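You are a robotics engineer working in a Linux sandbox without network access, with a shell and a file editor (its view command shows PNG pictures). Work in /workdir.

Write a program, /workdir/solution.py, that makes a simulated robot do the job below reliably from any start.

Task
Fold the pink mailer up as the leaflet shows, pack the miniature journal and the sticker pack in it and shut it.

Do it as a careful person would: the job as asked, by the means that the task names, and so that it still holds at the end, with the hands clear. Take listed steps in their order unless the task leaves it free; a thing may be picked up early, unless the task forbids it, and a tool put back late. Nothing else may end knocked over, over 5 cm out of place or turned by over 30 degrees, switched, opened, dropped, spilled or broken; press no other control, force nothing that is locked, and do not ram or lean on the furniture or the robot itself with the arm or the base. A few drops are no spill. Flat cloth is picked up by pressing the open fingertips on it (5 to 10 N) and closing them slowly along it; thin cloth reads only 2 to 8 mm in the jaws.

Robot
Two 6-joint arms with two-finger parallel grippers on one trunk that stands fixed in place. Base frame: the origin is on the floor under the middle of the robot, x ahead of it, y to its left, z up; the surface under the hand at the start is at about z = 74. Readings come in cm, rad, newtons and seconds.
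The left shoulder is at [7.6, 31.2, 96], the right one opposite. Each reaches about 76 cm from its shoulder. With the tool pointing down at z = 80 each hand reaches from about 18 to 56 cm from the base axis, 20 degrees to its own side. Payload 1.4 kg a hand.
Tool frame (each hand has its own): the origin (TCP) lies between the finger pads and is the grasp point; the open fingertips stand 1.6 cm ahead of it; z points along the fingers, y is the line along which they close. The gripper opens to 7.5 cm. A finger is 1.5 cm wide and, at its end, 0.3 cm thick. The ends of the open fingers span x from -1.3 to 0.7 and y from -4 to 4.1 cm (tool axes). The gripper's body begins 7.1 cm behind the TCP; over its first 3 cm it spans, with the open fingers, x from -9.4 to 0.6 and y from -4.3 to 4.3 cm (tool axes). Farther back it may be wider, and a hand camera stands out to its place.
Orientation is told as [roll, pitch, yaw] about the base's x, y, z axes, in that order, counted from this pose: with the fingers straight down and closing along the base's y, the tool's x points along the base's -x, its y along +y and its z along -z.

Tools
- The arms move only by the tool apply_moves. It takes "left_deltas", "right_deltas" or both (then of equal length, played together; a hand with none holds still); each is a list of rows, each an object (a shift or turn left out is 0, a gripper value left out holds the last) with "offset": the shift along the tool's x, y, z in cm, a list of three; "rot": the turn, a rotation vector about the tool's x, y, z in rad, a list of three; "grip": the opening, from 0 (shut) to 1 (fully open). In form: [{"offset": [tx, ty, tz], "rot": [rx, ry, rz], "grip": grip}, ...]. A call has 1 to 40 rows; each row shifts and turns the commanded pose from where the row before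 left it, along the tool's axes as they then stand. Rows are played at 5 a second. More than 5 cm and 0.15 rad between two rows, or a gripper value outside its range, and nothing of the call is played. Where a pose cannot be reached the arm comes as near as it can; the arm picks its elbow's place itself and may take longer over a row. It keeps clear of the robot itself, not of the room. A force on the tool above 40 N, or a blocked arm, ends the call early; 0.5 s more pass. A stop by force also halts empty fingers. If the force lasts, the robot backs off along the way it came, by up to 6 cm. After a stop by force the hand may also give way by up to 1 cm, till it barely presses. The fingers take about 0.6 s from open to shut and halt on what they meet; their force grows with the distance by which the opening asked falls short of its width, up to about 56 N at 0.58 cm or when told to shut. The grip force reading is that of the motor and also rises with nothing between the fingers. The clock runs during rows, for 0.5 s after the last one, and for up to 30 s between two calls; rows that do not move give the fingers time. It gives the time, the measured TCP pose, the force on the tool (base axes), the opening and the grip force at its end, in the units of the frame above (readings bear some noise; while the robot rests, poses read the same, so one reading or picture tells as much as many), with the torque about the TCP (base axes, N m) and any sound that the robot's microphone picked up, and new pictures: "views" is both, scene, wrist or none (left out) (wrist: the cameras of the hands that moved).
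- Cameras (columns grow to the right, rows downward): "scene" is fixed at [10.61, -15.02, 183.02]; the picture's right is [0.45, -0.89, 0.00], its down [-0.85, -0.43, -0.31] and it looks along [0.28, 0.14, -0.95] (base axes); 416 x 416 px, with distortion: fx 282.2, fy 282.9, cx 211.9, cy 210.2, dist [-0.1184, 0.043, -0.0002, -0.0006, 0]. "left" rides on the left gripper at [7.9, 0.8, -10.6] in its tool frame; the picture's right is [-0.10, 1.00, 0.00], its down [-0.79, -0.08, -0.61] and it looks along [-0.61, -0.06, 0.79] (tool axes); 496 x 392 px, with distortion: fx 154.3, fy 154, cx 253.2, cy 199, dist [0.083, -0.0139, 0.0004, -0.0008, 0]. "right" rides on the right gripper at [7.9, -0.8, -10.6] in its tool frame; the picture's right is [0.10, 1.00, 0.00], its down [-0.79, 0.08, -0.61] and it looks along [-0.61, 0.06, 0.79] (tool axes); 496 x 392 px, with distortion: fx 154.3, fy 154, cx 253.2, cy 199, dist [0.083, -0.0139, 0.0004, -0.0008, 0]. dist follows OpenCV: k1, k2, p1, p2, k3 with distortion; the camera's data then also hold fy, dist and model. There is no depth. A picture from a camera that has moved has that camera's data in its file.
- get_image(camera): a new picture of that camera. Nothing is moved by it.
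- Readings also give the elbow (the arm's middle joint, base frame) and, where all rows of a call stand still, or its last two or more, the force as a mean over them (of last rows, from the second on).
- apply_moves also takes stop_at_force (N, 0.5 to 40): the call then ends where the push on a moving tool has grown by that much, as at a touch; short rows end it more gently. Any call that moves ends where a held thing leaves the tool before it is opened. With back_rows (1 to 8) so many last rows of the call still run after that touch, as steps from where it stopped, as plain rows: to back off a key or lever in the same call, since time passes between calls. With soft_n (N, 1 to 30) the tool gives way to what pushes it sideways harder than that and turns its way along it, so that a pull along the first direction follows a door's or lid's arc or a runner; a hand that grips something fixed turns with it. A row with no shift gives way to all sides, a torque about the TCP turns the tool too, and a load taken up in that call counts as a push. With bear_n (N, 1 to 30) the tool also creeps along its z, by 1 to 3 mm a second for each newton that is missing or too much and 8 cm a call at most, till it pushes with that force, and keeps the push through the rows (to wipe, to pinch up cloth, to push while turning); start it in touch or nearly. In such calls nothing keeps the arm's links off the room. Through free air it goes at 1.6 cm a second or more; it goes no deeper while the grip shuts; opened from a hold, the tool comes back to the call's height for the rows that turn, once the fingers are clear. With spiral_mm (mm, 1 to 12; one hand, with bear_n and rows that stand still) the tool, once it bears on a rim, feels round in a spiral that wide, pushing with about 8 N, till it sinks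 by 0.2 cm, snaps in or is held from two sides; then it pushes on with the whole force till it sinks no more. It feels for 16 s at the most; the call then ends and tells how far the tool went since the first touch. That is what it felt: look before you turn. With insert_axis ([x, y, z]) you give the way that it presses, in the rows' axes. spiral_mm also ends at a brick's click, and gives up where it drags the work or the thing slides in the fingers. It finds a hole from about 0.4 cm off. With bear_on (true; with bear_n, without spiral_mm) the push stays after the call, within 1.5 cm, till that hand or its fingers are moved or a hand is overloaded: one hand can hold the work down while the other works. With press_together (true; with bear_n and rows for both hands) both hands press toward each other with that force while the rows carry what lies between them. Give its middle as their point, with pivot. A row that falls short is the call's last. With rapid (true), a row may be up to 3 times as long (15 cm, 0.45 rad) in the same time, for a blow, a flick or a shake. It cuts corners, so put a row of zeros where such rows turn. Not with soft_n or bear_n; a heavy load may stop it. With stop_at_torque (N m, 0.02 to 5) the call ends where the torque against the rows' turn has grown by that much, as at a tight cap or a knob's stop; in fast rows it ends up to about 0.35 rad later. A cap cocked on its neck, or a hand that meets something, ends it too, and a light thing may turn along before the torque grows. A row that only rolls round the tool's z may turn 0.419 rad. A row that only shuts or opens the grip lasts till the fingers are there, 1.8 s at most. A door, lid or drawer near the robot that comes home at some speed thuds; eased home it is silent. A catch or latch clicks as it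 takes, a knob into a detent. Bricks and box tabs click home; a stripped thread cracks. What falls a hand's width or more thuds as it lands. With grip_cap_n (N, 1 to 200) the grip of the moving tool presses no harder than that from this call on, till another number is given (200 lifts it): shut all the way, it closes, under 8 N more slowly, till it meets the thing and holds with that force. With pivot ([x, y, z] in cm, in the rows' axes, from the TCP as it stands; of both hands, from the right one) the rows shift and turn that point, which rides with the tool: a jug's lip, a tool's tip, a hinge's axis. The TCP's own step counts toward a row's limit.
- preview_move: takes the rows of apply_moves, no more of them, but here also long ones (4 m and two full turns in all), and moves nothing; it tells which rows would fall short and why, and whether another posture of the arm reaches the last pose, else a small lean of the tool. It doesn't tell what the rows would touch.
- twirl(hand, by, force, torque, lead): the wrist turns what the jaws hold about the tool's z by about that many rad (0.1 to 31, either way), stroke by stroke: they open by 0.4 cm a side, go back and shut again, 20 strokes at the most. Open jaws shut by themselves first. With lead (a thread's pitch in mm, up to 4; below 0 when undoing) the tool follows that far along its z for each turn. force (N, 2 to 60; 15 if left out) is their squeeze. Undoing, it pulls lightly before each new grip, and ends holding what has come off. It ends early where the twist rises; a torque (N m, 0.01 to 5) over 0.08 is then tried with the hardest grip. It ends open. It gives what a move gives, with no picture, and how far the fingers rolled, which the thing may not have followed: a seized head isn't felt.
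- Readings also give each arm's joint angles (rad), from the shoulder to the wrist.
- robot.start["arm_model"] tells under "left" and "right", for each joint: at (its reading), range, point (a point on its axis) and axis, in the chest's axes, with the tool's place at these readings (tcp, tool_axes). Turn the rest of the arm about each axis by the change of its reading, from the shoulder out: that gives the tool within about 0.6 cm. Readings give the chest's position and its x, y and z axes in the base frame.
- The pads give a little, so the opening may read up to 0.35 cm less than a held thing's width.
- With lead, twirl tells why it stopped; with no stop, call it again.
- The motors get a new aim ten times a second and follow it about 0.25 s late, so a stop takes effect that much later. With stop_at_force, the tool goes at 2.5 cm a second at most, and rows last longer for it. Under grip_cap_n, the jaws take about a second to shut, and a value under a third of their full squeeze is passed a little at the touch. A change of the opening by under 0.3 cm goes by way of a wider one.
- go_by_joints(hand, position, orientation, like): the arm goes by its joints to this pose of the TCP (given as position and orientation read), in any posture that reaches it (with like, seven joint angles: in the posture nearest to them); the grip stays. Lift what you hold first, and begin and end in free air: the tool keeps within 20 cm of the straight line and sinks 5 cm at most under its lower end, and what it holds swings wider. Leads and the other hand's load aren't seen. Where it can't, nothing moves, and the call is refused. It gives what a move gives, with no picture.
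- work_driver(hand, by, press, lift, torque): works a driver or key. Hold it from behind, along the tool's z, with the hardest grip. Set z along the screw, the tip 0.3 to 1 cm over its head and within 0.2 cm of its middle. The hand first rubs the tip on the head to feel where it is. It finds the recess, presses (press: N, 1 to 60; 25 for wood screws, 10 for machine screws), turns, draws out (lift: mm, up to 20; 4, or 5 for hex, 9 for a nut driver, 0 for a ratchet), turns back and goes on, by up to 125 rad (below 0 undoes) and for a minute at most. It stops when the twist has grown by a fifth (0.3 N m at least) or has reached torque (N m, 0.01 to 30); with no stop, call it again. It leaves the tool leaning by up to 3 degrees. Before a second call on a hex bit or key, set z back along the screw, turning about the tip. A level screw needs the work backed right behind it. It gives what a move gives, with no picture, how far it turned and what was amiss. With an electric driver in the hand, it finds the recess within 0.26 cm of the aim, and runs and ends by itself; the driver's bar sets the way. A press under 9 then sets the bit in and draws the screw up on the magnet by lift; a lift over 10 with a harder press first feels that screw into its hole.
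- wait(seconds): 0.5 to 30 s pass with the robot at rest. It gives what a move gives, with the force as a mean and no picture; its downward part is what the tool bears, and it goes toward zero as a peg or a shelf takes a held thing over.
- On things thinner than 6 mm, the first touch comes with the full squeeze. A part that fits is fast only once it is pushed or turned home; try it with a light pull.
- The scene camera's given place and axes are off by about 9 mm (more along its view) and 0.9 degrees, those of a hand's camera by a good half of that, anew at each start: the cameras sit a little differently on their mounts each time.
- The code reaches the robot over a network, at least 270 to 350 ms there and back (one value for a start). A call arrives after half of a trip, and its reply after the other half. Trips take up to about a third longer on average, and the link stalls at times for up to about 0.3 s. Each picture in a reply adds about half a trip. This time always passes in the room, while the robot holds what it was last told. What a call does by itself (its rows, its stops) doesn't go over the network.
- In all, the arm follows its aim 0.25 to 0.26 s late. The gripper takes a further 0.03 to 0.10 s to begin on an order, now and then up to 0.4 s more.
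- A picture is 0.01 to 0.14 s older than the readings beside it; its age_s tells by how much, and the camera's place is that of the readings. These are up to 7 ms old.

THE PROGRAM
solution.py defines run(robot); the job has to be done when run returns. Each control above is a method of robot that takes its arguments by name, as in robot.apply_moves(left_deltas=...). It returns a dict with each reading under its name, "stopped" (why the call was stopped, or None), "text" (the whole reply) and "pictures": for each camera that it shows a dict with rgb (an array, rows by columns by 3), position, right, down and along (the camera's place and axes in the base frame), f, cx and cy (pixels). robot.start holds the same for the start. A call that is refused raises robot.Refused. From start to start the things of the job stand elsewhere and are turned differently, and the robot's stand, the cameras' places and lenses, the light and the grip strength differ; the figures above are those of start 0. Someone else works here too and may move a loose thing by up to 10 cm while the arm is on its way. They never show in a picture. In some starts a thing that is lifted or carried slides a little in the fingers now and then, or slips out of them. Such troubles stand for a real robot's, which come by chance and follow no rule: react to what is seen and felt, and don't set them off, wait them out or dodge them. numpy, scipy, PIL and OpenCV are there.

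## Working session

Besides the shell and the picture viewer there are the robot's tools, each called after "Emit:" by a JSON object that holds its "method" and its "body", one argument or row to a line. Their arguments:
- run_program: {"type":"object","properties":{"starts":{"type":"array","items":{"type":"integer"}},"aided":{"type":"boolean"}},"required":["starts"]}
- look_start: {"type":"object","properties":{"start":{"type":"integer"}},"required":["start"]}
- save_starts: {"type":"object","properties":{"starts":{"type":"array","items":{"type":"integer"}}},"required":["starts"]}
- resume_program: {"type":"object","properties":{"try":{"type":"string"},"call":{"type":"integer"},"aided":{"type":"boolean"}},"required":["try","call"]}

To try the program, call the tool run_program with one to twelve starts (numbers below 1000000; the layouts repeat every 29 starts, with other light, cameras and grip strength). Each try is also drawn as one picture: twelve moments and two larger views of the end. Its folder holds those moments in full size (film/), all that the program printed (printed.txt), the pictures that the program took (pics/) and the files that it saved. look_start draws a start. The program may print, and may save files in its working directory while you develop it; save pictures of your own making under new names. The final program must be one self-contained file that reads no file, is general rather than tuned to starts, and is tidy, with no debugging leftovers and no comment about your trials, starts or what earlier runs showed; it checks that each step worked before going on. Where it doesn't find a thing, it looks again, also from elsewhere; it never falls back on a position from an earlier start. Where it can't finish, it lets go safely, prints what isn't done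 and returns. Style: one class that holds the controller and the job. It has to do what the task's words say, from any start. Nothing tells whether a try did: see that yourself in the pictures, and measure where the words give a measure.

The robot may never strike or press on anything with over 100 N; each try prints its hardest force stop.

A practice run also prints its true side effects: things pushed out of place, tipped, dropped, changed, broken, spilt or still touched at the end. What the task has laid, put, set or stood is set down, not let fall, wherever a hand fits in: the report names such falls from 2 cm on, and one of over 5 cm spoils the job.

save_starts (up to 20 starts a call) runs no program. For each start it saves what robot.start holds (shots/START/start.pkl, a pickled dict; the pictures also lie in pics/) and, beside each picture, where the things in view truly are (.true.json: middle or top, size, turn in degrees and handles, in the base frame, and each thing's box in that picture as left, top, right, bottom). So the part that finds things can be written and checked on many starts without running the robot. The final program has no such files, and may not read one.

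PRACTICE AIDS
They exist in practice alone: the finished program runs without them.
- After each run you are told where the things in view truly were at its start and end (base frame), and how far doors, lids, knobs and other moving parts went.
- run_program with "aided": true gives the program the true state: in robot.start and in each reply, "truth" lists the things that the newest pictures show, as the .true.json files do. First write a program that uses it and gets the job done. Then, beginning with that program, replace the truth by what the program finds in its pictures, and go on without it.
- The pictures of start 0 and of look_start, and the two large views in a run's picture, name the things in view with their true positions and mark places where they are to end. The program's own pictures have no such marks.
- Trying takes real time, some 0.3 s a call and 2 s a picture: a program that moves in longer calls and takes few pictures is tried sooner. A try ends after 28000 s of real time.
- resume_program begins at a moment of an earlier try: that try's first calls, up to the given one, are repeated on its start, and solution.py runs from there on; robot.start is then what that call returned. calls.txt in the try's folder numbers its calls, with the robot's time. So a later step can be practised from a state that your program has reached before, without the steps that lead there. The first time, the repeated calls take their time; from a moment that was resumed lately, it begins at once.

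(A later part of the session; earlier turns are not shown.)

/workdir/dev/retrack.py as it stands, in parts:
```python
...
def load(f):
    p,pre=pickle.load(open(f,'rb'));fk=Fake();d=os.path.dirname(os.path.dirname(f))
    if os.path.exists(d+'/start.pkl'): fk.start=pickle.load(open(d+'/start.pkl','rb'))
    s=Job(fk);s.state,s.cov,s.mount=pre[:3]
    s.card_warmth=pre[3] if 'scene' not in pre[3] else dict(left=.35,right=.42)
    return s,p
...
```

```bash
cd /workdir; cat dev/dbg.py dev/ex.py dev/plan.py; for f in F X L S V T; do echo "--- $f"; cat dev/$f; done; nproc
```

```text
"""Development wrapper: logs calls, pictures with model overlay, and checkpoints for resume."""
import os
os.environ['OMP_NUM_THREADS']='1';os.environ['OPENBLAS_NUM_THREADS']='1'
import pickle,time,traceback,numpy as np,cv2
np.set_printoptions(precision=2,suppress=True,linewidth=200)
SH={'front wall':'F','back wall':'B','lid':'lid','tuck flap':'tuck'}
for s in ('left','right'):
    for a,b in (('front ear','fe'),('back ear','be'),('outer wall','o'),('wall top','t'),('inner wall','i'),('lid wing','w')): SH[s+' '+a]=s[0].upper()+b
FULL={'F':'front','B':'back','lid':'lid','tuck':'tuck',**{a[0].upper()+b:a+' '+c for a in ('left','right') for b,c in dict(fe='front ear',be='back ear',o='outer',t='top',i='inner',w='wing').items()}}
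def V(v,d=1): return '('+' '.join(f'{a:.{d}f}' for a in v)+')'
class Rob:
    def __init__(s,r):
        s.r=r;s.start=r.start;s.Refused=r.Refused;s.n=0;s.f=open('log.txt','w');s.truth={};s.calls=[];s.fresh={};s.note(r.start)
    def say(s,*a): print(f'[{s.n}]',*a,file=s.f,flush=True)
    def note(s,r):
        s.fresh={t['name']:t for t in r.get('truth') or []};s.truth.update(s.fresh)
    def __getattr__(s,name):
        def f(**k):
            r=getattr(s.r,name)(**k);s.n+=1;s.note(r)
            s.calls.append((name,k,{a:b for a,b in r.items() if a not in('pictures','text')}))
            for l in r['text'].split('\n'):
                if l and not l.startswith(('time','left_','right_','chest','left joints','right joints','pictures','taken','stops so far')): s.say('TEXT',l[:250])
            return r
        return f
def caller():
    F=[f for f in traceback.extract_stack() if 'dbg.py' not in f.filename and f.name not in('move','grip','swing','move_both','<lambda>','<genexpr>','<listcomp>')]
    return f'{F[-1].name}:{F[-1].lineno}'
def wrap(M,Base):
    class Dbg(Base):
        def __init__(s,robot,ck=None):
            robot=Rob(robot);s.t0=time.time();os.makedirs('ov',exist_ok=True);robot.say('BEGIN',time.strftime('%X'))
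            if ck:
                d=pickle.load(open(ck,'rb'));robot.n=d.pop('_n');robot.start=d.pop('_start');now=robot.r.start
                Base.__init__(s,robot);s.__dict__.update(d)
                if 'left_position' in now: s.now=now
            else: Base.__init__(s,robot)
            pickle.dump(robot.start,open('start.pkl','wb'));s.shown={}
        def say(s,*a): s.robot.say(*a)
        def ck(s,name):
            d={k:v for k,v in s.__dict__.items() if k not in('robot','t0','look','panel_map','edge_points','edge_tangents','edge_owners')};d['_n']=s.robot.n;d['_start']=s.robot.start
            pickle.dump(d,open(f'ck_{name}.pkl','wb'));s.shown={};s.say('CK',name,'t',s.now['time'],'real',round(time.time()-s.t0),s.news())
        def news(s):
            "what the truth says that has changed"
            T=s.robot.fresh;o=[]
            for n,k in (('pink mailer','M'),('miniature journal','J'),('sticker pack','P')):
                if n in T:
                    m=T[n];v=np.r_[m['centre'],m['yaw'],m['tilt']]
                    if k not in s.shown or (np.abs(v-s.shown[k])>[.25,.25,.25,1.5,1.5]).any(): s.shown[k]=v;o.append(k+V(v-[0,0,74,0,0]))
            for a,b in SH.items():
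                t=T.get('pink mailer '+a)
                if t and abs(t['now']-s.shown.get(b,0))>2.4: s.shown[b]=t['now'];o.append(f"{b}={t['now']:.0f}")
            return ' '.join(o)
        def tr(s,label=''): s.shown={};s.say(label,'TRUE',s.news())
        def hs(s,h):
            p=s.in_box(s.where(h))[0];e=p-s.in_box(s.aimed(h))[0];f=s.box_pose()[1].T@s.felt(h)
            return h[0].upper()+V(p)+(' e'+V(e) if np.abs(e).max()>.3 else '')+(' f'+V(f,0) if np.abs(f).max()>1.5 else '')+f" w{s.width(h):.2f}/{s.now[h+'_finger_force']:.1f}"
        def st(s,h,label=''): s.say(label,s.hs(h))
        def play(s,tracks,**k):
            try: Base.play(s,tracks,**k)
            finally: s.say('.',caller(),*[s.hs(h) for h in tracks],'|',s.news())
        def dwell(s,*a): Base.dwell(s,*a);s.say('. dwell |',s.news())
        def ests(s,state=None):
            st=s.state if state is None else state
            return V([*st[M.BOX][:3]-[0,0,74],np.degrees(st[M.BOX][5])])+' '+' '.join(f'{k}={np.degrees(st[M.FOLDS][M.NAMES.index(n)-1]):.0f}~{np.degrees(np.sqrt(v)):.0f}' for k,n in FULL.items() if (v:=s.cov[M.FOLDS,M.FOLDS].diagonal()[M.NAMES.index(n)-1])>0)
        def est(s): s.say('EST',s.ests())
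        def overlay(s,p,label='',state=None):
            im=cv2.resize(p['rgb'][...,::-1],None,fx=2,fy=2,interpolation=cv2.INTER_CUBIC);im=cv2.LUT(im,(255*(np.arange(256)/255)**.75).astype(np.uint8))
            if state is not None:
                cam=s.camera(p,state);poses,P,_,_=s.edge_geometry(state,cam[0]);uv,ok=M.project(p,cam,P)
                ok&=s.first_hit(poses,cam[0],P-cam[0])[1]>.97
                for u in uv[ok]: cv2.circle(im,tuple(int(a) for a in u*2+1),1,(255,255,0),-1)
                for u in p.get('found',[]): cv2.circle(im,tuple(int(a) for a in u*2+1),2,(0,255,0),-1)
            if p['rgb'].shape[0]!=p['rgb'].shape[1]: im=cv2.rotate(im,cv2.ROTATE_180)
            cv2.imwrite(f"ov/{p.get('n',s.robot.n):04d}{p.get('hand','s')[0]}{label}.jpg",im)
        def pre(s): return s.state.copy(),s.cov.astype(np.float32),dict(s.mount),dict(s.card_warmth)
        def snap(s,h):
            p=Base.snap(s,h);p['n']=s.robot.n;p['truth']=s.robot.fresh;s.overlay(p);pickle.dump((p,s.pre()),open(f"ov/{p['n']:04d}.pkl",'wb'));return p
        def fit_mount(s,h,P): r=Base.fit_mount(s,h,P);s.say('mount',round(r,2),s.mount[h][0]+M.TIP);return r
        def find_item(s,p,name,*a):
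            r=Base.find_item(s,p,name,*a);t=p['truth'].get('miniature journal' if name=='journal' else name)
            s.say('item',caller(),p['n'],name[0],r and (V([*r[0][:2],np.degrees(r[0][2])%180]),round(float(r[1]),2)),t and V([*t['centre'][:2],t['yaw']%180]));return r
        def track(s,p,*a,**k):
            pre=s.pre();r=Base.track(s,p,*a,**k);s.overlay(p,'',p.get('state',s.state));pickle.dump((p,pre),open(f"ov/{p['n']:04d}.pkl",'wb'))
            s.say('track',caller(),p['hand'][0],round(float(r),2),s.ests(),'|',s.news());return r
        def inspect(s,*a,**k):
            r=Base.inspect(s,*a,**k);bad={}
            for a_,b in SH.items():
                t=s.robot.fresh.get('pink mailer '+a_)
                if t and b in('F','B','lid','tuck') and abs(t['now']-s.fold(FULL[b]))>10: bad[FULL[b]]=t['now']
            if bad:
                s.say('BADLOOK',bad)
                if getattr(s,'helped',0):
                    for n,v in bad.items(): s.expect(n,v,3)
                    r=Base.inspect(s,*a,**k)
            return r
        def see(s,label,*cams):
            for c in cams or ('left','right'):
                p=Base.snap(s,c) if c!='scene' else s.robot.get_image(camera=c)['pictures'][c];s.overlay(p,'_'+label)
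            s.tr(label)
        def guard(s,*F):
          for f in F:
            try: f(s)
            except Exception as e: s.say('EXC',repr(e)[:300],[f'{f.name}:{f.lineno}' for f in traceback.extract_tb(e.__traceback__)][1:])
          pickle.dump(s.robot.calls,open('calls.pkl','wb'));s.say('END t',s.now['time'],'real',round(time.time()-s.t0),time.strftime('%X'))
    return Dbg
import dbg,core
from job import *
D=dbg.wrap(core,Job); A=np.array; rad=np.radians
def lean(deg,toward):
    t=unit(toward); return A([t[0]*np.sin(rad(deg)),t[1]*np.sin(rad(deg)),-np.cos(rad(deg))])
PARK={'left':Stop(A([30,38,96.]),tool_axes([.2,0,-1],[-1,0,0])),'right':Stop(A([30,-36,96.]),tool_axes([.2,0,-1],[-1,0,0]))}
def calib(s):
    m=s.robot.truth['pink mailer'];s.state[BOX]=[m['centre'][0]+.5,m['centre'][1]-.5,74,0,0,rad(m['yaw'])]
    s.swing(PARK); rng=np.random.default_rng(0)
    for h,sg in (('left',1),('right',-1)):
        c=s.at([0,5,0],np.eye(3))[0];k=0
        az=np.arctan2(c[1]-30*sg,c[0]-6);d=A([np.cos(az),np.sin(az),0])
        s.swing({h:Stop(c-10*d+[0,0,7],tool_axes(lean(0,d),-d))});P=[]
        for w in (7.5,4,0): s.grip(h,w);P.append(s.snap(h))
        s.say('mount',s.fit_mount(h,P),s.mount[h][0]+TIP)
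        s.track(P[-1],(30,20,12,7,4,3))
        while k<14:
            p=c+[rng.uniform(-14,8),rng.uniform(-6,22)*sg,rng.uniform(6,16)];az=np.arctan2(p[1]-30*sg,p[0]-6)
            R=turn([0,0,az])@turn([rng.uniform(-.7,.7),rng.uniform(-.9,.5),0])@turn([0,0,rng.uniform(-1.6,1.6)])@np.diag([-1.,1,-1])
            q=s.inverse(h,(p,R))
            if q is None or q[2]<.5: continue
            cam=p+R@s.mount[h][0];d=R@[-.3,0,.95];hit=cam+d*(74-cam[2])/d[2]
            if np.linalg.norm(hit-c)>13 or min(s.forward(h,s.aim[h]+(q-s.aim[h])*u)[0][2] for u in np.linspace(0,1,10))<78: continue
            s.swing({h:Stop(p,R)});s.track(s.snap(h),(30,20,12,7,4,3) if k<4 else (12,7,4,3));k+=1;s.st(h)
        s.swing({h:PARK[h]})
    s.cov[:120]=0;s.cov[:,:120]=0;s.tr();s.ck('cal')

def sync(s):
    m=s.robot.truth['pink mailer'];s.state[BOX][:2]=A(m['centre'][:2])+[.34,-.07];s.state[BOX][5]=rad(m['yaw']+.2)
def ang(s,*n): return [s.robot.truth['pink mailer '+a]['now'] for b in n for a in dbg.SH if dbg.SH[a]==b]
def fing(p,R,w,out):
    "tip place that puts the pad of the finger on the `out` side at p"
    return A(p,float)-R[:,1]*np.sign(R[:,1]@out)*w/2

FULL={'F':'front','B':'back','lid':'lid','tuck':'tuck',**{a[0].upper()+b:a+' '+c for a in HANDS for b,c in dict(fe='front ear',be='back ear',o='outer',t='top',i='inner',w='wing').items()}}
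def setf(s,sp=0,**k):
    for n,a in k.items(): s.expect(FULL[n],a,sp)
TRAY=dict(F=90,Lfe=90,Lbe=90,Rfe=90,Rbe=90,Lo=90,Lt=87,Li=93,Ro=90,Rt=87,Ri=93)
def est(s): s.say('EST',s.state[BOX][:2],np.degrees(s.state[BOX][5]).round(1),' '.join(f'{k}={s.fold(n):.0f}' for k,n in FULL.items() if s.cov[FOLDS,FOLDS].diagonal()[NAMES.index(n)-1]>0))

def cheat(s):
    "after each look, take the truth"
    old=s.look
    def look(*a,**k):
        old(*a,**k);sync(s)
        for a,b in dbg.SH.items():
            t=s.robot.fresh.get('pink mailer '+a)
            if t: s.state[FOLDS][NAMES.index(FULL[b])-1]=rad(t['now'])
    s.look=look

def away(s):
    "ends with the cameras turned from the mailer"
    s.carrying=False;[s.let_go(h) for h in HANDS if s.width(h)>.08 and s.opening[h]<2];[s.rise(h,13) for h in HANDS if s.where(h)[0][2]<80];s.swing({h:s.parked(h) for h in HANDS});s.swing({h:s.over(h,[24,-42*SIDE[h],20],(0,0,-80)) for h in HANDS})

def begin(s):
    s.survey();s.ck('survey')
    for h,n in zip(HANDS,ITEMS): s.put_aside(h,n)
    s.ck('aside');s.square_up();s.ck('square');s.calibrate();s.ck('cal')
"""Offline choice of hand tilts along a path, by clearance."""
from off import *
import itertools
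def cloud_of(s,cfgs,base):
    P,O=[],[]
    for c in cfgs:
        s.state[FOLDS]=0;s.set(**{**base,**c});t,R=s.panel_poses();k=np.r_[np.arange(0,len(s.pts)-len(s.edge_points),11),np.arange(len(s.pts)-len(s.edge_points),len(s.pts))]
        P.append(np.einsum('nij,nj->ni',R[s.own[k]],s.pts[k])+t[s.own[k]]);O.append(s.own[k])
    P,O=np.concatenate(P),np.concatenate(O);_,k=np.unique(P.round(1),axis=0,return_index=True);return P[k],O[k]
def clear(s,h,st,P,O,target,other=True):
    q=s.solve(h,st,s.seed)
    if q is None or not(0<q[2]<3.1) or abs(q[5])>2.1 or abs(q[4]-1.57)>1.6: q=s.solve(h,st,[.5*SIDE[h],.6,1.6,.6,1.57,0])
    if q is None: return -9,'ik'
    lim=s.chain[h]['range'];m=np.minimum(q-lim[:,0],lim[:,1]-q);m[2]=min(m[2],q[2]-.25);m[4]=min(m[4],1.5-abs(q[4]-1.57))
    if m.min()<0: return -9,f'joint{m.argmin()}'
    s.seed=q;w=st.opening;out={f'joint{m.argmin()}':(m.min()-.06)*10}
    d=s.dist(h,q,w,P);D=A(list(d.values()));e=D.min(0);L=(P-st.place)@st.axes;L[:,1]=np.abs(L[:,1])-w/2;rho=np.linalg.norm(L,axis=1)
    tg=np.isin(O,[NAMES.index(n) for n in target]);e=np.where(tg,np.where(rho>1.8,(e+.3)*np.maximum(1,5/np.maximum(rho,.1)),9),e);k=e.argmin();out[NAMES[O[k]]+':'+list(d)[D[:,k].argmin()]]=e[k]
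    C,r,n=s.cloud(h,q,w);n=A(n);z=C[:,2]-r-74;far=np.linalg.norm(C-st.place,axis=1)>6;out['table']=z[far].min()
    out['plate']=np.maximum(C[:,0]-r-15,C[:,2]-r-96)[n!='fore'].min()
    out['room']=(s.room_at(C)-r+.15*(C[:,2]-74)).min()
    if other: o=OTHER[h];out['other']=min((v-r).min() for v in s.dist(o,s.aim[o],s.opening[o],C).values())-2.5
    c=s.caps(h,q);out['self']=min(seg(A(c['cam'][:2]),*c[k][:2]).min()-c[k][2]-2.2 for k in('fore','link'))
    k=min(out,key=out.get);return out[k],k
def plan(s,h,way,base,inward=range(-10,81,10),forward=range(-20,61,10),spin=range(-80,121,20),lam=.001,cap=2.5,other=True):
    "way: (label, tilt->stop, configs, target panels)"
    G=A(list(itertools.product(inward,forward,spin)),float);Q=Rotation.from_matrix([s.stop(h,[0,0,0],g).axes for g in G]).as_quat()
    T=lam*np.degrees(2*np.arccos(np.clip(np.abs(Q@Q.T),0,1)))**2;acc=None;back=[];res=[];s.seed=A([.5*SIDE[h],.6,1.6,.6,1.57,0])
    for label,f,cfgs,target in way:
        P,O=cloud_of(s,cfgs,base);k=np.linalg.norm(P-f(G[0]).place,axis=1)<24;r=[clear(s,h,f(g),P[k],O[k],target,other) for g in G];res.append(r)
        c=np.maximum(cap-A([a for a,_ in r]),0)**3
        if acc is None: acc=c
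        else: M=acc[:,None]+T;back.append(M.argmin(0));acc=M.min(0)+c
    k=[acc.argmin()]
    for b in back[::-1]: k.append(b[k[-1]])
    for (label,*_),i,r in zip(way,k[::-1],res): print(label,G[i].astype(int),f'{r[i][0]:.1f}',r[i][1],f'(best {max(a for a,_ in r):.1f})')
def verify(s,h,way,base,other=True,below=2.5):
    s.seed=A([.5*SIDE[h],.6,1.6,.6,1.57,0]);o=[]
    for label,st,cfgs,target in way:
        c,k=clear(s,h,st,*cloud_of(s,cfgs,base),target,other)
        if c<below: o.append(f'{label}: {c:.1f} {k}')
    print(' | '.join(o))
SEEN={}
class Dry(Off):
    "Runs job methods offline; reports the least clearance of each move."
    def __init__(s,*a,**k):
        Off.__init__(s,*a,**k);s.cfg=[{}];s.base={};s.ignore=[];s.below=1.5;s.now=dict(s.now);s.touch=['floor']
    def scene(s,ignore=(),cfg=({},),**base): s.base.update(base);s.cfg=cfg;s.ignore=list(ignore)
    def play(s,tracks,**k):
        import traceback
        P,O=cloud_of(s,s.cfg,s.base);keep=~np.isin(O,[NAMES.index(n) for n in s.ignore]);P,O=P[keep],O[keep]
        for h,tr in tracks.items():
            worst={}
            for i,(q,w,f) in enumerate(tr):
                s.aim[h],s.opening[h],s.force[h]=q,w,f;s.seed=q
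                if i%2==0 or i==len(tr)-1:
                    st=Stop(*s.forward(h,q)[:2],w);c,n=clear(s,h,st,P,O,s.touch)
                    if c<worst.get(n,(s.below,))[0]: worst[n]=(c,s.in_box(st)[0].round(1))
            fn=[f.name for f in traceback.extract_stack()][1];worst={n:v for n,v in worst.items() if v[0]<SEEN.get((fn,h,n),9)-.35};SEEN.update({(fn,h,n):v[0] for n,v in worst.items()})
            if worst: print('/'.join(f'{f.name}:{f.lineno}' for f in traceback.extract_stack()[:-2] if f.name not in('move','grip','swing'))[-45:],h[0],' | '.join(f'{n} {c:.1f} @{p}' for n,(c,p) in worst.items()))
    def width(s,h): return max(s.opening[h],.2)
    def nop(s,*a,**k): pass
    st=tr=est=track=snap=see=ck=dwell=settle=learn_servo=say=nop
    def inspect(s,slid,*hands): s.search=s.nop;Job.inspect(s,slid,*hands)
def dry(run,ck='cal'):
    d=pickle.load(open(f'/workdir/runs/{run}/ck_{ck}.pkl','rb'));s=Dry(*d['bench'][:2]);s.room,s.bench,s.items,s.edge=d['room'],d['bench'],d['items'],d['edge'];s.now['left_finger_force']=1;s.below=1.0
    print('==',run,s.bench);s.swing({h:s.stop(h,[19,0,12],(10,0,75)) for h in HANDS});return s
--- F
#!/usr/bin/env bash
# F (experiment body on stdin): full run
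(echo "import sys; sys.path.insert(0,'/workdir/dev')
from ex import *"; cat; echo "def run(robot): D(robot).guard(exp,away)") > /workdir/solution.py
--- X
#!/usr/bin/env bash
# X run ck  (experiment body on stdin)
(echo "import sys; sys.path.insert(0,'/workdir/dev')
from ex import *"; cat; echo "def run(robot): D(robot,'/workdir/runs/$1/ck_$2.pkl').guard(exp$3)") > /workdir/solution.py
--- L
#!/usr/bin/env bash
# L [from-pattern] [drop-pattern] [run]
R=$(ls -dt /workdir/runs/${3}*|head -1); sed -n "/${1:-BEGIN}/,\$p" $R/log.txt | grep -Ev " (rise|away):|${2:-^$}" | sed -E "s/ (Lbe|Lfe|Lo|Lt|Li|Rbe|Rfe|Ro|Rt|Ri)=(8[6-9]|9[0-4])\b//g; /CK/s/ [JP]\([^)]*\)//g; s/ w0.00\/[0-9.]+//g; s/ \| $//" | cut -c1-${W:-190}
--- S
#!/usr/bin/env bash
# S [pattern] : summary of the last batch
N=$(ls -d /workdir/runs/*|tail -1|sed 's/_start.*//'); for r in ${N}_*; do echo "== ${r##*/}"; grep -E "${1:-CK|EXC|END|TEXT}" $r/log.txt | sed -E "s/ (F|Lbe|Lfe|Lo|Lt|Li|Rbe|Rfe|Ro|Rt|Ri)=(8[4-9]|9[0-5])\b//g" | cut -c1-${2:-170}; done
--- V
#!/usr/bin/env bash
# V cols scale pattern...
R=$(ls -dt /workdir/runs/*|head -1); c=$1; s=$2; shift; shift; F=""
for p in "$@"; do F="$F $(ls $R/ov/$p*.jpg 2>/dev/null)"; done
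python3 -c "import cv2,numpy;cv2.imwrite(\"/workdir/view/a.png\",numpy.zeros((8,8),numpy.uint8))"; [ -z "${F// /}" ] || python3 /workdir/dev/mont.py /workdir/view/a.png $c $s $F
--- T
#!/usr/bin/env python3
"T side run...: tab position"
import pickle,sys,numpy as np
sd=sys.argv[1]
for r in sys.argv[2:]:
  for i,(n,k,o) in enumerate(pickle.load(open(f'/workdir/runs/{r}/calls.pkl','rb'))):
    T={t['name'][12:]:t for t in o.get('truth') or []}
    try: a=[T[f'{sd} {n}']['now'] for n in('outer wall','wall top','inner wall')]
    except KeyError: continue
    c=np.radians(np.cumsum(a));L=np.array([5.9,.68,6.05])
    if c[2]>3: print(r[:3],i,a,'tab x %.3f z %.3f'%(9.82+L@np.cos(c),L@np.sin(c)),[T[n]['now'] if n in T else None for n in('front wall','back wall',sd+' front ear',sd+' back ear')],o.get(sd+'_width'),T[sd+' inner wall']['pivot'],T[sd+' inner wall']['centre'],T[sd+' inner wall']['handles'])
2
```

```bash
cd /workdir; grep -E "roll_side|seat_tabs|TEXT" runs/086_start7/log.txt | cut -c1-170; dev/T right 086_start7 | cut -c1-110 | head -24
```

```text
[230] . roll_side:475 L(-23.5 -1.7 0.4) w0.00/43.2 | 
[231] . roll_side:476 L(-19.7 -1.4 1.3) w0.00/43.2 | Lo=3 Lt=18
[232] . roll_side:479 L(-18.2 -1.3 4.2) e(-0.4 0.2 -0.1) f(2 0 0) w0.00/42.9 | Lo=14 Lt=26 Li=16
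[233] . roll_side:479 L(-15.4 -1.1 7.9) e(-0.4 0.5 0.1) f(2 0 -0) w0.00/43.3 | Lfe=85 Lo=34 Lt=36 Li=23
[234] . roll_side:479 L(-12.0 -1.1 8.6) e(0.1 0.4 0.5) w3.42/0.0 | Lfe=88 Lo=67 Lt=30 Li=18
[235] . roll_side:479 L(-9.8 -1.2 8.3) e(0.0 0.3 0.4) f(2 0 -2) w5.34/0.3 | Lo=84
[236] . roll_side:479 L(-7.7 -1.5 3.6) f(-1 -0 -2) w4.64/1.1 | Lo=90 Lt=79 Li=47
[237] . roll_side:479 L(-9.2 -1.3 2.5) e(0.1 0.2 0.8) f(1 5 -10) w1.54/10.3 | Lbe=89 Lt=76 Li=94
[238] . seat_tabs:485 L(-9.2 3.0 1.9) f(-0 7 -7) w1.57/0.1 | M(40.1 10.1 0.1 -93.0 0.0) Lt=70 Li=105
[239] . seat_tabs:486 L(-9.1 2.4 1.3) e(0.4 -0.9 -0.4) f(-1 7 -20) w1.57/0.2 | 
[240] . seat_tabs:489 L(-9.2 2.4 1.3) e(0.3 -0.9 -0.4) f(-1 5 -18) w0.86/55.7 | Li=111
[241] . seat_tabs:492 L(-9.1 2.4 1.3) e(0.4 -0.9 -0.4) f(-1 5 -18) w0.93/6.5 | 
[242] TEXT heard: click, click
[242] . seat_tabs:493 L(-9.0 2.2 1.1) e(0.5 -1.1 -0.6) f(-1 6 -19) w1.66/0.0 | Lt=80 Li=99
[243] . seat_tabs:496 L(-9.5 0.2 2.5) f(-0 -2 2) w1.66/0.0 | 
[265] . roll_side:475 R(23.3 -1.9 0.5) e(-0.2 -0.4 -0.0) w0.00/43.3 | 
[266] . roll_side:476 R(19.7 -1.5 1.2) w0.00/43.4 | Ro=5 Rt=3 Ri=3
[267] . roll_side:477 L(-9.4 -0.8 2.2) e(0.1 -0.8 -0.3) f(-0 1 -13) w0.86/55.9 | M(40.8 10.0 0.1 -91.0 0.0) Ro=13 Rt=8 Ri=7
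[268] . roll_side:479 R(17.9 -1.0 4.4) e(0.1 0.5 0.1) w0.00/43.0 | Rbe=99 Ro=24 Rt=13 Ri=12
[269] . roll_side:479 R(15.1 -1.6 7.4) e(0.2 -0.1 -0.3) w0.00/42.9 | Rfe=87 Ro=55 Rt=6 Ri=5
[270] . roll_side:479 R(12.2 -1.6 7.9) w3.46/0.1 | Rfe=89 Ro=85
[271] . roll_side:479 R(10.4 -1.6 7.4) e(0.6 -0.1 -0.5) f(-3 1 -2) w5.34/0.0 | Ro=90 Rt=22 Ri=12
[272] . roll_side:479 R(7.8 -1.5 3.6) f(0 -0 -2) w4.64/1.1 | Rbe=94 Rt=87 Ri=39
[273] . roll_side:479 R(9.3 -1.4 2.8) e(0.0 0.1 1.1) f(-2 3 -7) w1.41/7.2 | Rbe=90 Rt=74 Ri=97
[274] . seat_tabs:485 R(9.3 2.1 2.0) e(-0.2 -1.2 0.3) f(-1 7 -5) w1.66/6.7 | M(41.8 10.3 0.1 -86.0 0.0) Rt=70 Ri=103
[275] TEXT stopped in row 3 (right hand): the held thing left the tool; the commanded pose is now the measured one
[276] . seat_tabs:486 R(9.1 1.7 0.9) e(-0.4 -1.6 -0.8) f(0 5 -15) w1.60/2.5 | 
[277] . seat_tabs:489 R(9.3 1.8 1.0) e(-0.2 -1.5 -0.7) f(0 4 -14) w0.93/55.7 | Rt=75
[278] . seat_tabs:492 R(9.3 1.8 0.9) e(-0.2 -1.5 -0.8) f(0 4 -14) w0.99/6.3 | 
[279] . seat_tabs:493 R(9.1 1.8 0.7) e(-0.3 -1.4 -1.0) f(1 2 -13) w1.60/0.9 | 
[280] . seat_tabs:489 R(9.3 1.9 0.8) e(-0.2 -1.4 -0.9) f(1 3 -13) w0.93/56.0 | 
[281] . seat_tabs:492 R(9.3 1.9 0.8) e(-0.2 -1.4 -0.9) f(1 3 -13) w0.99/6.9 | Rt=78
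[282] . seat_tabs:493 R(9.0 1.9 0.8) e(-0.5 -1.4 -0.9) f(1 3 -14) w1.60/1.0 | Ri=100
[283] TEXT heard: click, click
[283] . seat_tabs:489 R(9.2 1.9 0.8) e(-0.3 -1.4 -0.9) f(1 3 -13) w0.93/56.0 | Rt=80
[284] . seat_tabs:492 R(9.3 2.0 0.8) e(-0.2 -1.3 -0.9) f(1 2 -13) w0.99/6.3 | 
[285] . seat_tabs:493 R(9.0 2.0 0.9) e(-0.5 -1.3 -0.8) f(1 3 -13) w1.60/0.1 | 
[286] . seat_tabs:496 R(9.3 0.1 2.4) w1.60/0.1 | 
086 69 [90.2, 87.1, 38.7] tab x 4.226 z 2.376 [89.2, None, 89.8, 94.1] 4.64 [40.6, 0.9, 80.1] [40.7, 3.2, 78.4
086 70 [89.2, 74.5, 97.0] tab x 8.272 z 0.120 [89.2, None, 89.5, 89.5] 1.41 [40.6, 0.7, 80.2] [40.6, 1.2, 77.4
086 71 [90.3, 70.3, 102.9] tab x 8.463 z 0.115 [89.2, None, 90.0, 90.4] 1.66 [42.5, 1.1, 80.3] [42.5, 1.5, 77.
086 72 [90.4, 69.4, 104.8] tab x 8.571 z 0.112 [89.2, None, 90.0, 90.4] 1.6 [42.5, 1.2, 80.3] [42.5, 1.4, 77.4
086 73 [90.4, 69.6, 104.3] tab x 8.539 z 0.112 [89.3, None, 90.0, 90.4] 1.6 [42.5, 1.2, 80.3] [42.5, 1.4, 77.4
086 74 [90.5, 75.1, 105.2] tab x 9.194 z 0.019 [89.0, None, 90.0, 90.0] 0.93 [42.5, 1.2, 80.2] [42.5, 1.2, 77.
086 75 [90.4, 75.6, 104.6] tab x 9.182 z 0.015 [89.0, None, 90.0, 90.1] 0.99 [42.5, 1.2, 80.2] [42.5, 1.2, 77.
086 76 [89.7, 76.6, 102.5] tab x 9.064 z 0.012 [89.4, None, 89.5, 89.5] 1.6 [42.5, 1.1, 80.2] [42.5, 1.2, 77.3
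086 77 [90.5, 77.4, 103.0] tab x 9.199 z -0.007 [89.5, None, 89.9, 90.0] 0.93 [42.5, 1.2, 80.2] [42.5, 1.2, 77
086 78 [90.4, 77.5, 102.8] tab x 9.188 z -0.007 [89.5, None, 90.0, 90.0] 0.99 [42.5, 1.2, 80.2] [42.5, 1.2, 77
086 79 [89.8, 79.0, 100.2] tab x 9.068 z -0.017 [89.8, None, 89.6, 89.8] 1.6 [42.5, 1.2, 80.2] [42.5, 1.2, 77.
086 80 [90.5, 79.9, 100.5] tab x 9.193 z -0.036 [89.7, None, 89.9, 90.0] 0.93 [42.5, 1.2, 80.2] [42.5, 1.2, 77
086 81 [90.4, 79.9, 100.4] tab x 9.182 z -0.035 [89.7, None, 90.0, 90.0] 0.99 [42.5, 1.2, 80.2] [42.5, 1.2, 77
086 82 [89.6, 80.1, 99.1] tab x 9.065 z -0.027 [89.7, None, 89.5, 89.5] 1.6 [42.6, 1.1, 80.2] [42.6, 1.2, 77.3
086 83 [89.6, 80.1, 99.1] tab x 9.065 z -0.027 [89.8, None, 89.5, 89.5] 1.6 [42.5, 1.1, 80.2] [42.5, 1.2, 77.3
086 84 [89.6, 80.1, 99.1] tab x 9.065 z -0.027 [89.8, None, 89.5, 89.5] 4.99 [42.5, 1.1, 80.2] [42.5, 1.1, 77.
086 85 [89.6, 80.1, 99.1] tab x 9.065 z -0.027 [89.8, None, 89.5, 89.5] 4.99 [42.5, 1.1, 80.2] [42.5, 1.1, 77.
086 86 [89.6, 80.1, 99.1] tab x 9.065 z -0.027 [89.8, 83.9, 89.5, 89.5] 4.99 [42.5, 1.1, 80.2] [42.5, 1.1, 77.
086 87 [89.6, 80.1, 99.1] tab x 9.065 z -0.027 [89.8, None, 89.5, 89.5] 4.99 [42.5, 1.1, 80.2] [42.5, 1.1, 77.
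```

```bash
cd /workdir; cp dev/job.py dev/old/job_086.py; cp dev/core.py dev/old/core_086.py; cat dev/off.py | head -40; python3 - <<'E'
import pickle,glob
for f in sorted(glob.glob('runs/07[89]*/ck_survey.pkl')+glob.glob('runs/080*/ck_survey.pkl')):
    import sys; sys.path.insert(0,'dev')
    d=pickle.load(open(f,'rb'));print(f[5:17],d.get('bench'),d.get('edge'))
E
```

```text
"""Offline previewer: perfect tracking, clearance of the hands to panels, table and each other."""
import os
os.environ['OMP_NUM_THREADS']='1';os.environ['OPENBLAS_NUM_THREADS']='1'
import sys,pickle;sys.path.insert(0,'/workdir/dev')
from job import *
from scipy.spatial import ConvexHull
np.set_printoptions(precision=2,suppress=True,linewidth=200);A=np.array;rad=np.radians
class Fake:
    Refused=RuntimeError
    def __init__(s,n=1): s.start=pickle.load(open(f'/workdir/shots/{n}/start.pkl','rb'))
def sect(z,x0,t): return [[x,y,z] for x in (x0,.68) for y in (0,t)]
F1=A(sect(1.6,-.5,.165)+sect(-1.07,-3.2,.63))-TIP;F2=A(sect(-1.07,-3.2,.63)+sect(-5.2,-9.4,2.3)+sect(-7,-9.4,2.3))-TIP
BODY=A([[x,y,z] for x in(-9.4,.6) for y in(-5,5) for z in(-6.5,-10)])-TIP
EQ=[ConvexHull(p).equations for p in (F1,F2,BODY)]
def seg(P,a,b):
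    a,b=A(a,float),A(b,float);u=np.clip((P-a)@(b-a)/((b-a)@(b-a)),0,1);return np.linalg.norm(P-a-u[:,None]*(b-a),axis=1)
class Off(Job):
    def __init__(s,x=39,y=0,yaw=-90):
        s.aim=None;Job.__init__(s,Fake());s.state[:120]=0;s.state[BOX]=[x,y,74,0,0,rad(yaw)];s.log=[]
        g=np.mgrid[-25:25:.3,-15:30:.3].reshape(2,-1).T;o=s.panel_map[((g[:,1]+15)*20+.5).astype(int),((g[:,0]+25)*20+.5).astype(int)]
        s.pts=np.r_[np.c_[g[o>=0],np.full((o>=0).sum(),.1)],s.edge_points];s.own=np.r_[o[o>=0],s.edge_owners]
    def joints(s,h): return s.aim[h] if s.aim else Job.joints(s,h)
    def width(s,h): return s.opening[h]
    def set(s,**k):
        for n,a in k.items():
            n={'F':'front','B':'back','lid':'lid','tuck':'tuck'}.get(n) or {'L':'left ','R':'right '}[n[0]]+dict(fe='front ear',be='back ear',o='outer',t='top',i='inner',w='wing')[n[1:]]
            s.state[FOLDS.start+NAMES.index(n)-1]=rad(a)
    def caps(s,h,q):
        tip,R,J,fr=s.forward(h,q);T=lambda p:tip+R@(A(p)-TIP);sg=.8 if h=='left' else -.8
        return dict(cyl=(T([-4.45,0,-12]),fr[4][0]-J[3:,4]*((fr[4][0]-fr[5][0])@J[3:,4]),3.1),cam=(T([9,sg,-12.3]),T([9.6,sg,-13]),2.2),stalk=(T([-2,0,-13]),T([9,sg,-13]),.7),
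            motor=(fr[4][0],fr[4][0]-2.5*J[3:,4],3.3),link=(fr[3][0],fr[4][0],3),fore=(fr[2][0],fr[3][0],3.5))
    def dist(s,h,q,w,P):
        tip,R=s.forward(h,q)[:2];L=(P-tip)@R;M=L.copy();M[:,1]=np.abs(M[:,1])-w/2
        d={n:(V@e[:,:3].T+e[:,3]).max(1) for n,V,e in zip(('tip','fing','body'),(M,M,L),EQ)}
        d.update({n:seg(P,a,b)-r for n,(a,b,r) in s.caps(h,q).items()});return d
    def cloud(s,h,q,w):
        tip,R=s.forward(h,q)[:2];f=np.r_[F1,F2]+[0,w/2,0];L=np.r_[f,f*[1,-1,1],BODY,(BODY+np.roll(BODY,2,0))/2,(BODY+np.roll(BODY,4,0))/2]
        P=[tip+L@R.T];r=[0*L[:,0]];n=['finger']*2*len(f)+['body']*24
        for k,(a,b,c) in s.caps(h,q).items(): P.append(np.linspace(a,b,4));r.append([c]*4);n+=[k]*4
        return np.concatenate(P),np.concatenate(r),n
078_start16/ [40.          2.5        -1.57079633] None
078_start22/ [40.          1.         -1.57079633] None
078_start5/c [40.          1.         -1.57079633] None
078_start7/c [40.         10.5        -1.57079633] None
078_start8/c [40.          1.         -1.57079633] None
080_start16/ [39.          2.         -1.57079633] 27.5
080_start2/c [39.          2.         -1.57079633] 23.5
080_start22/ [39.          2.         -1.57079633] 20.0
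080_start5/c [43.5         2.         -1.57079633] 34.5
080_start7/c [39.         10.         -1.57079633] 23.5
```

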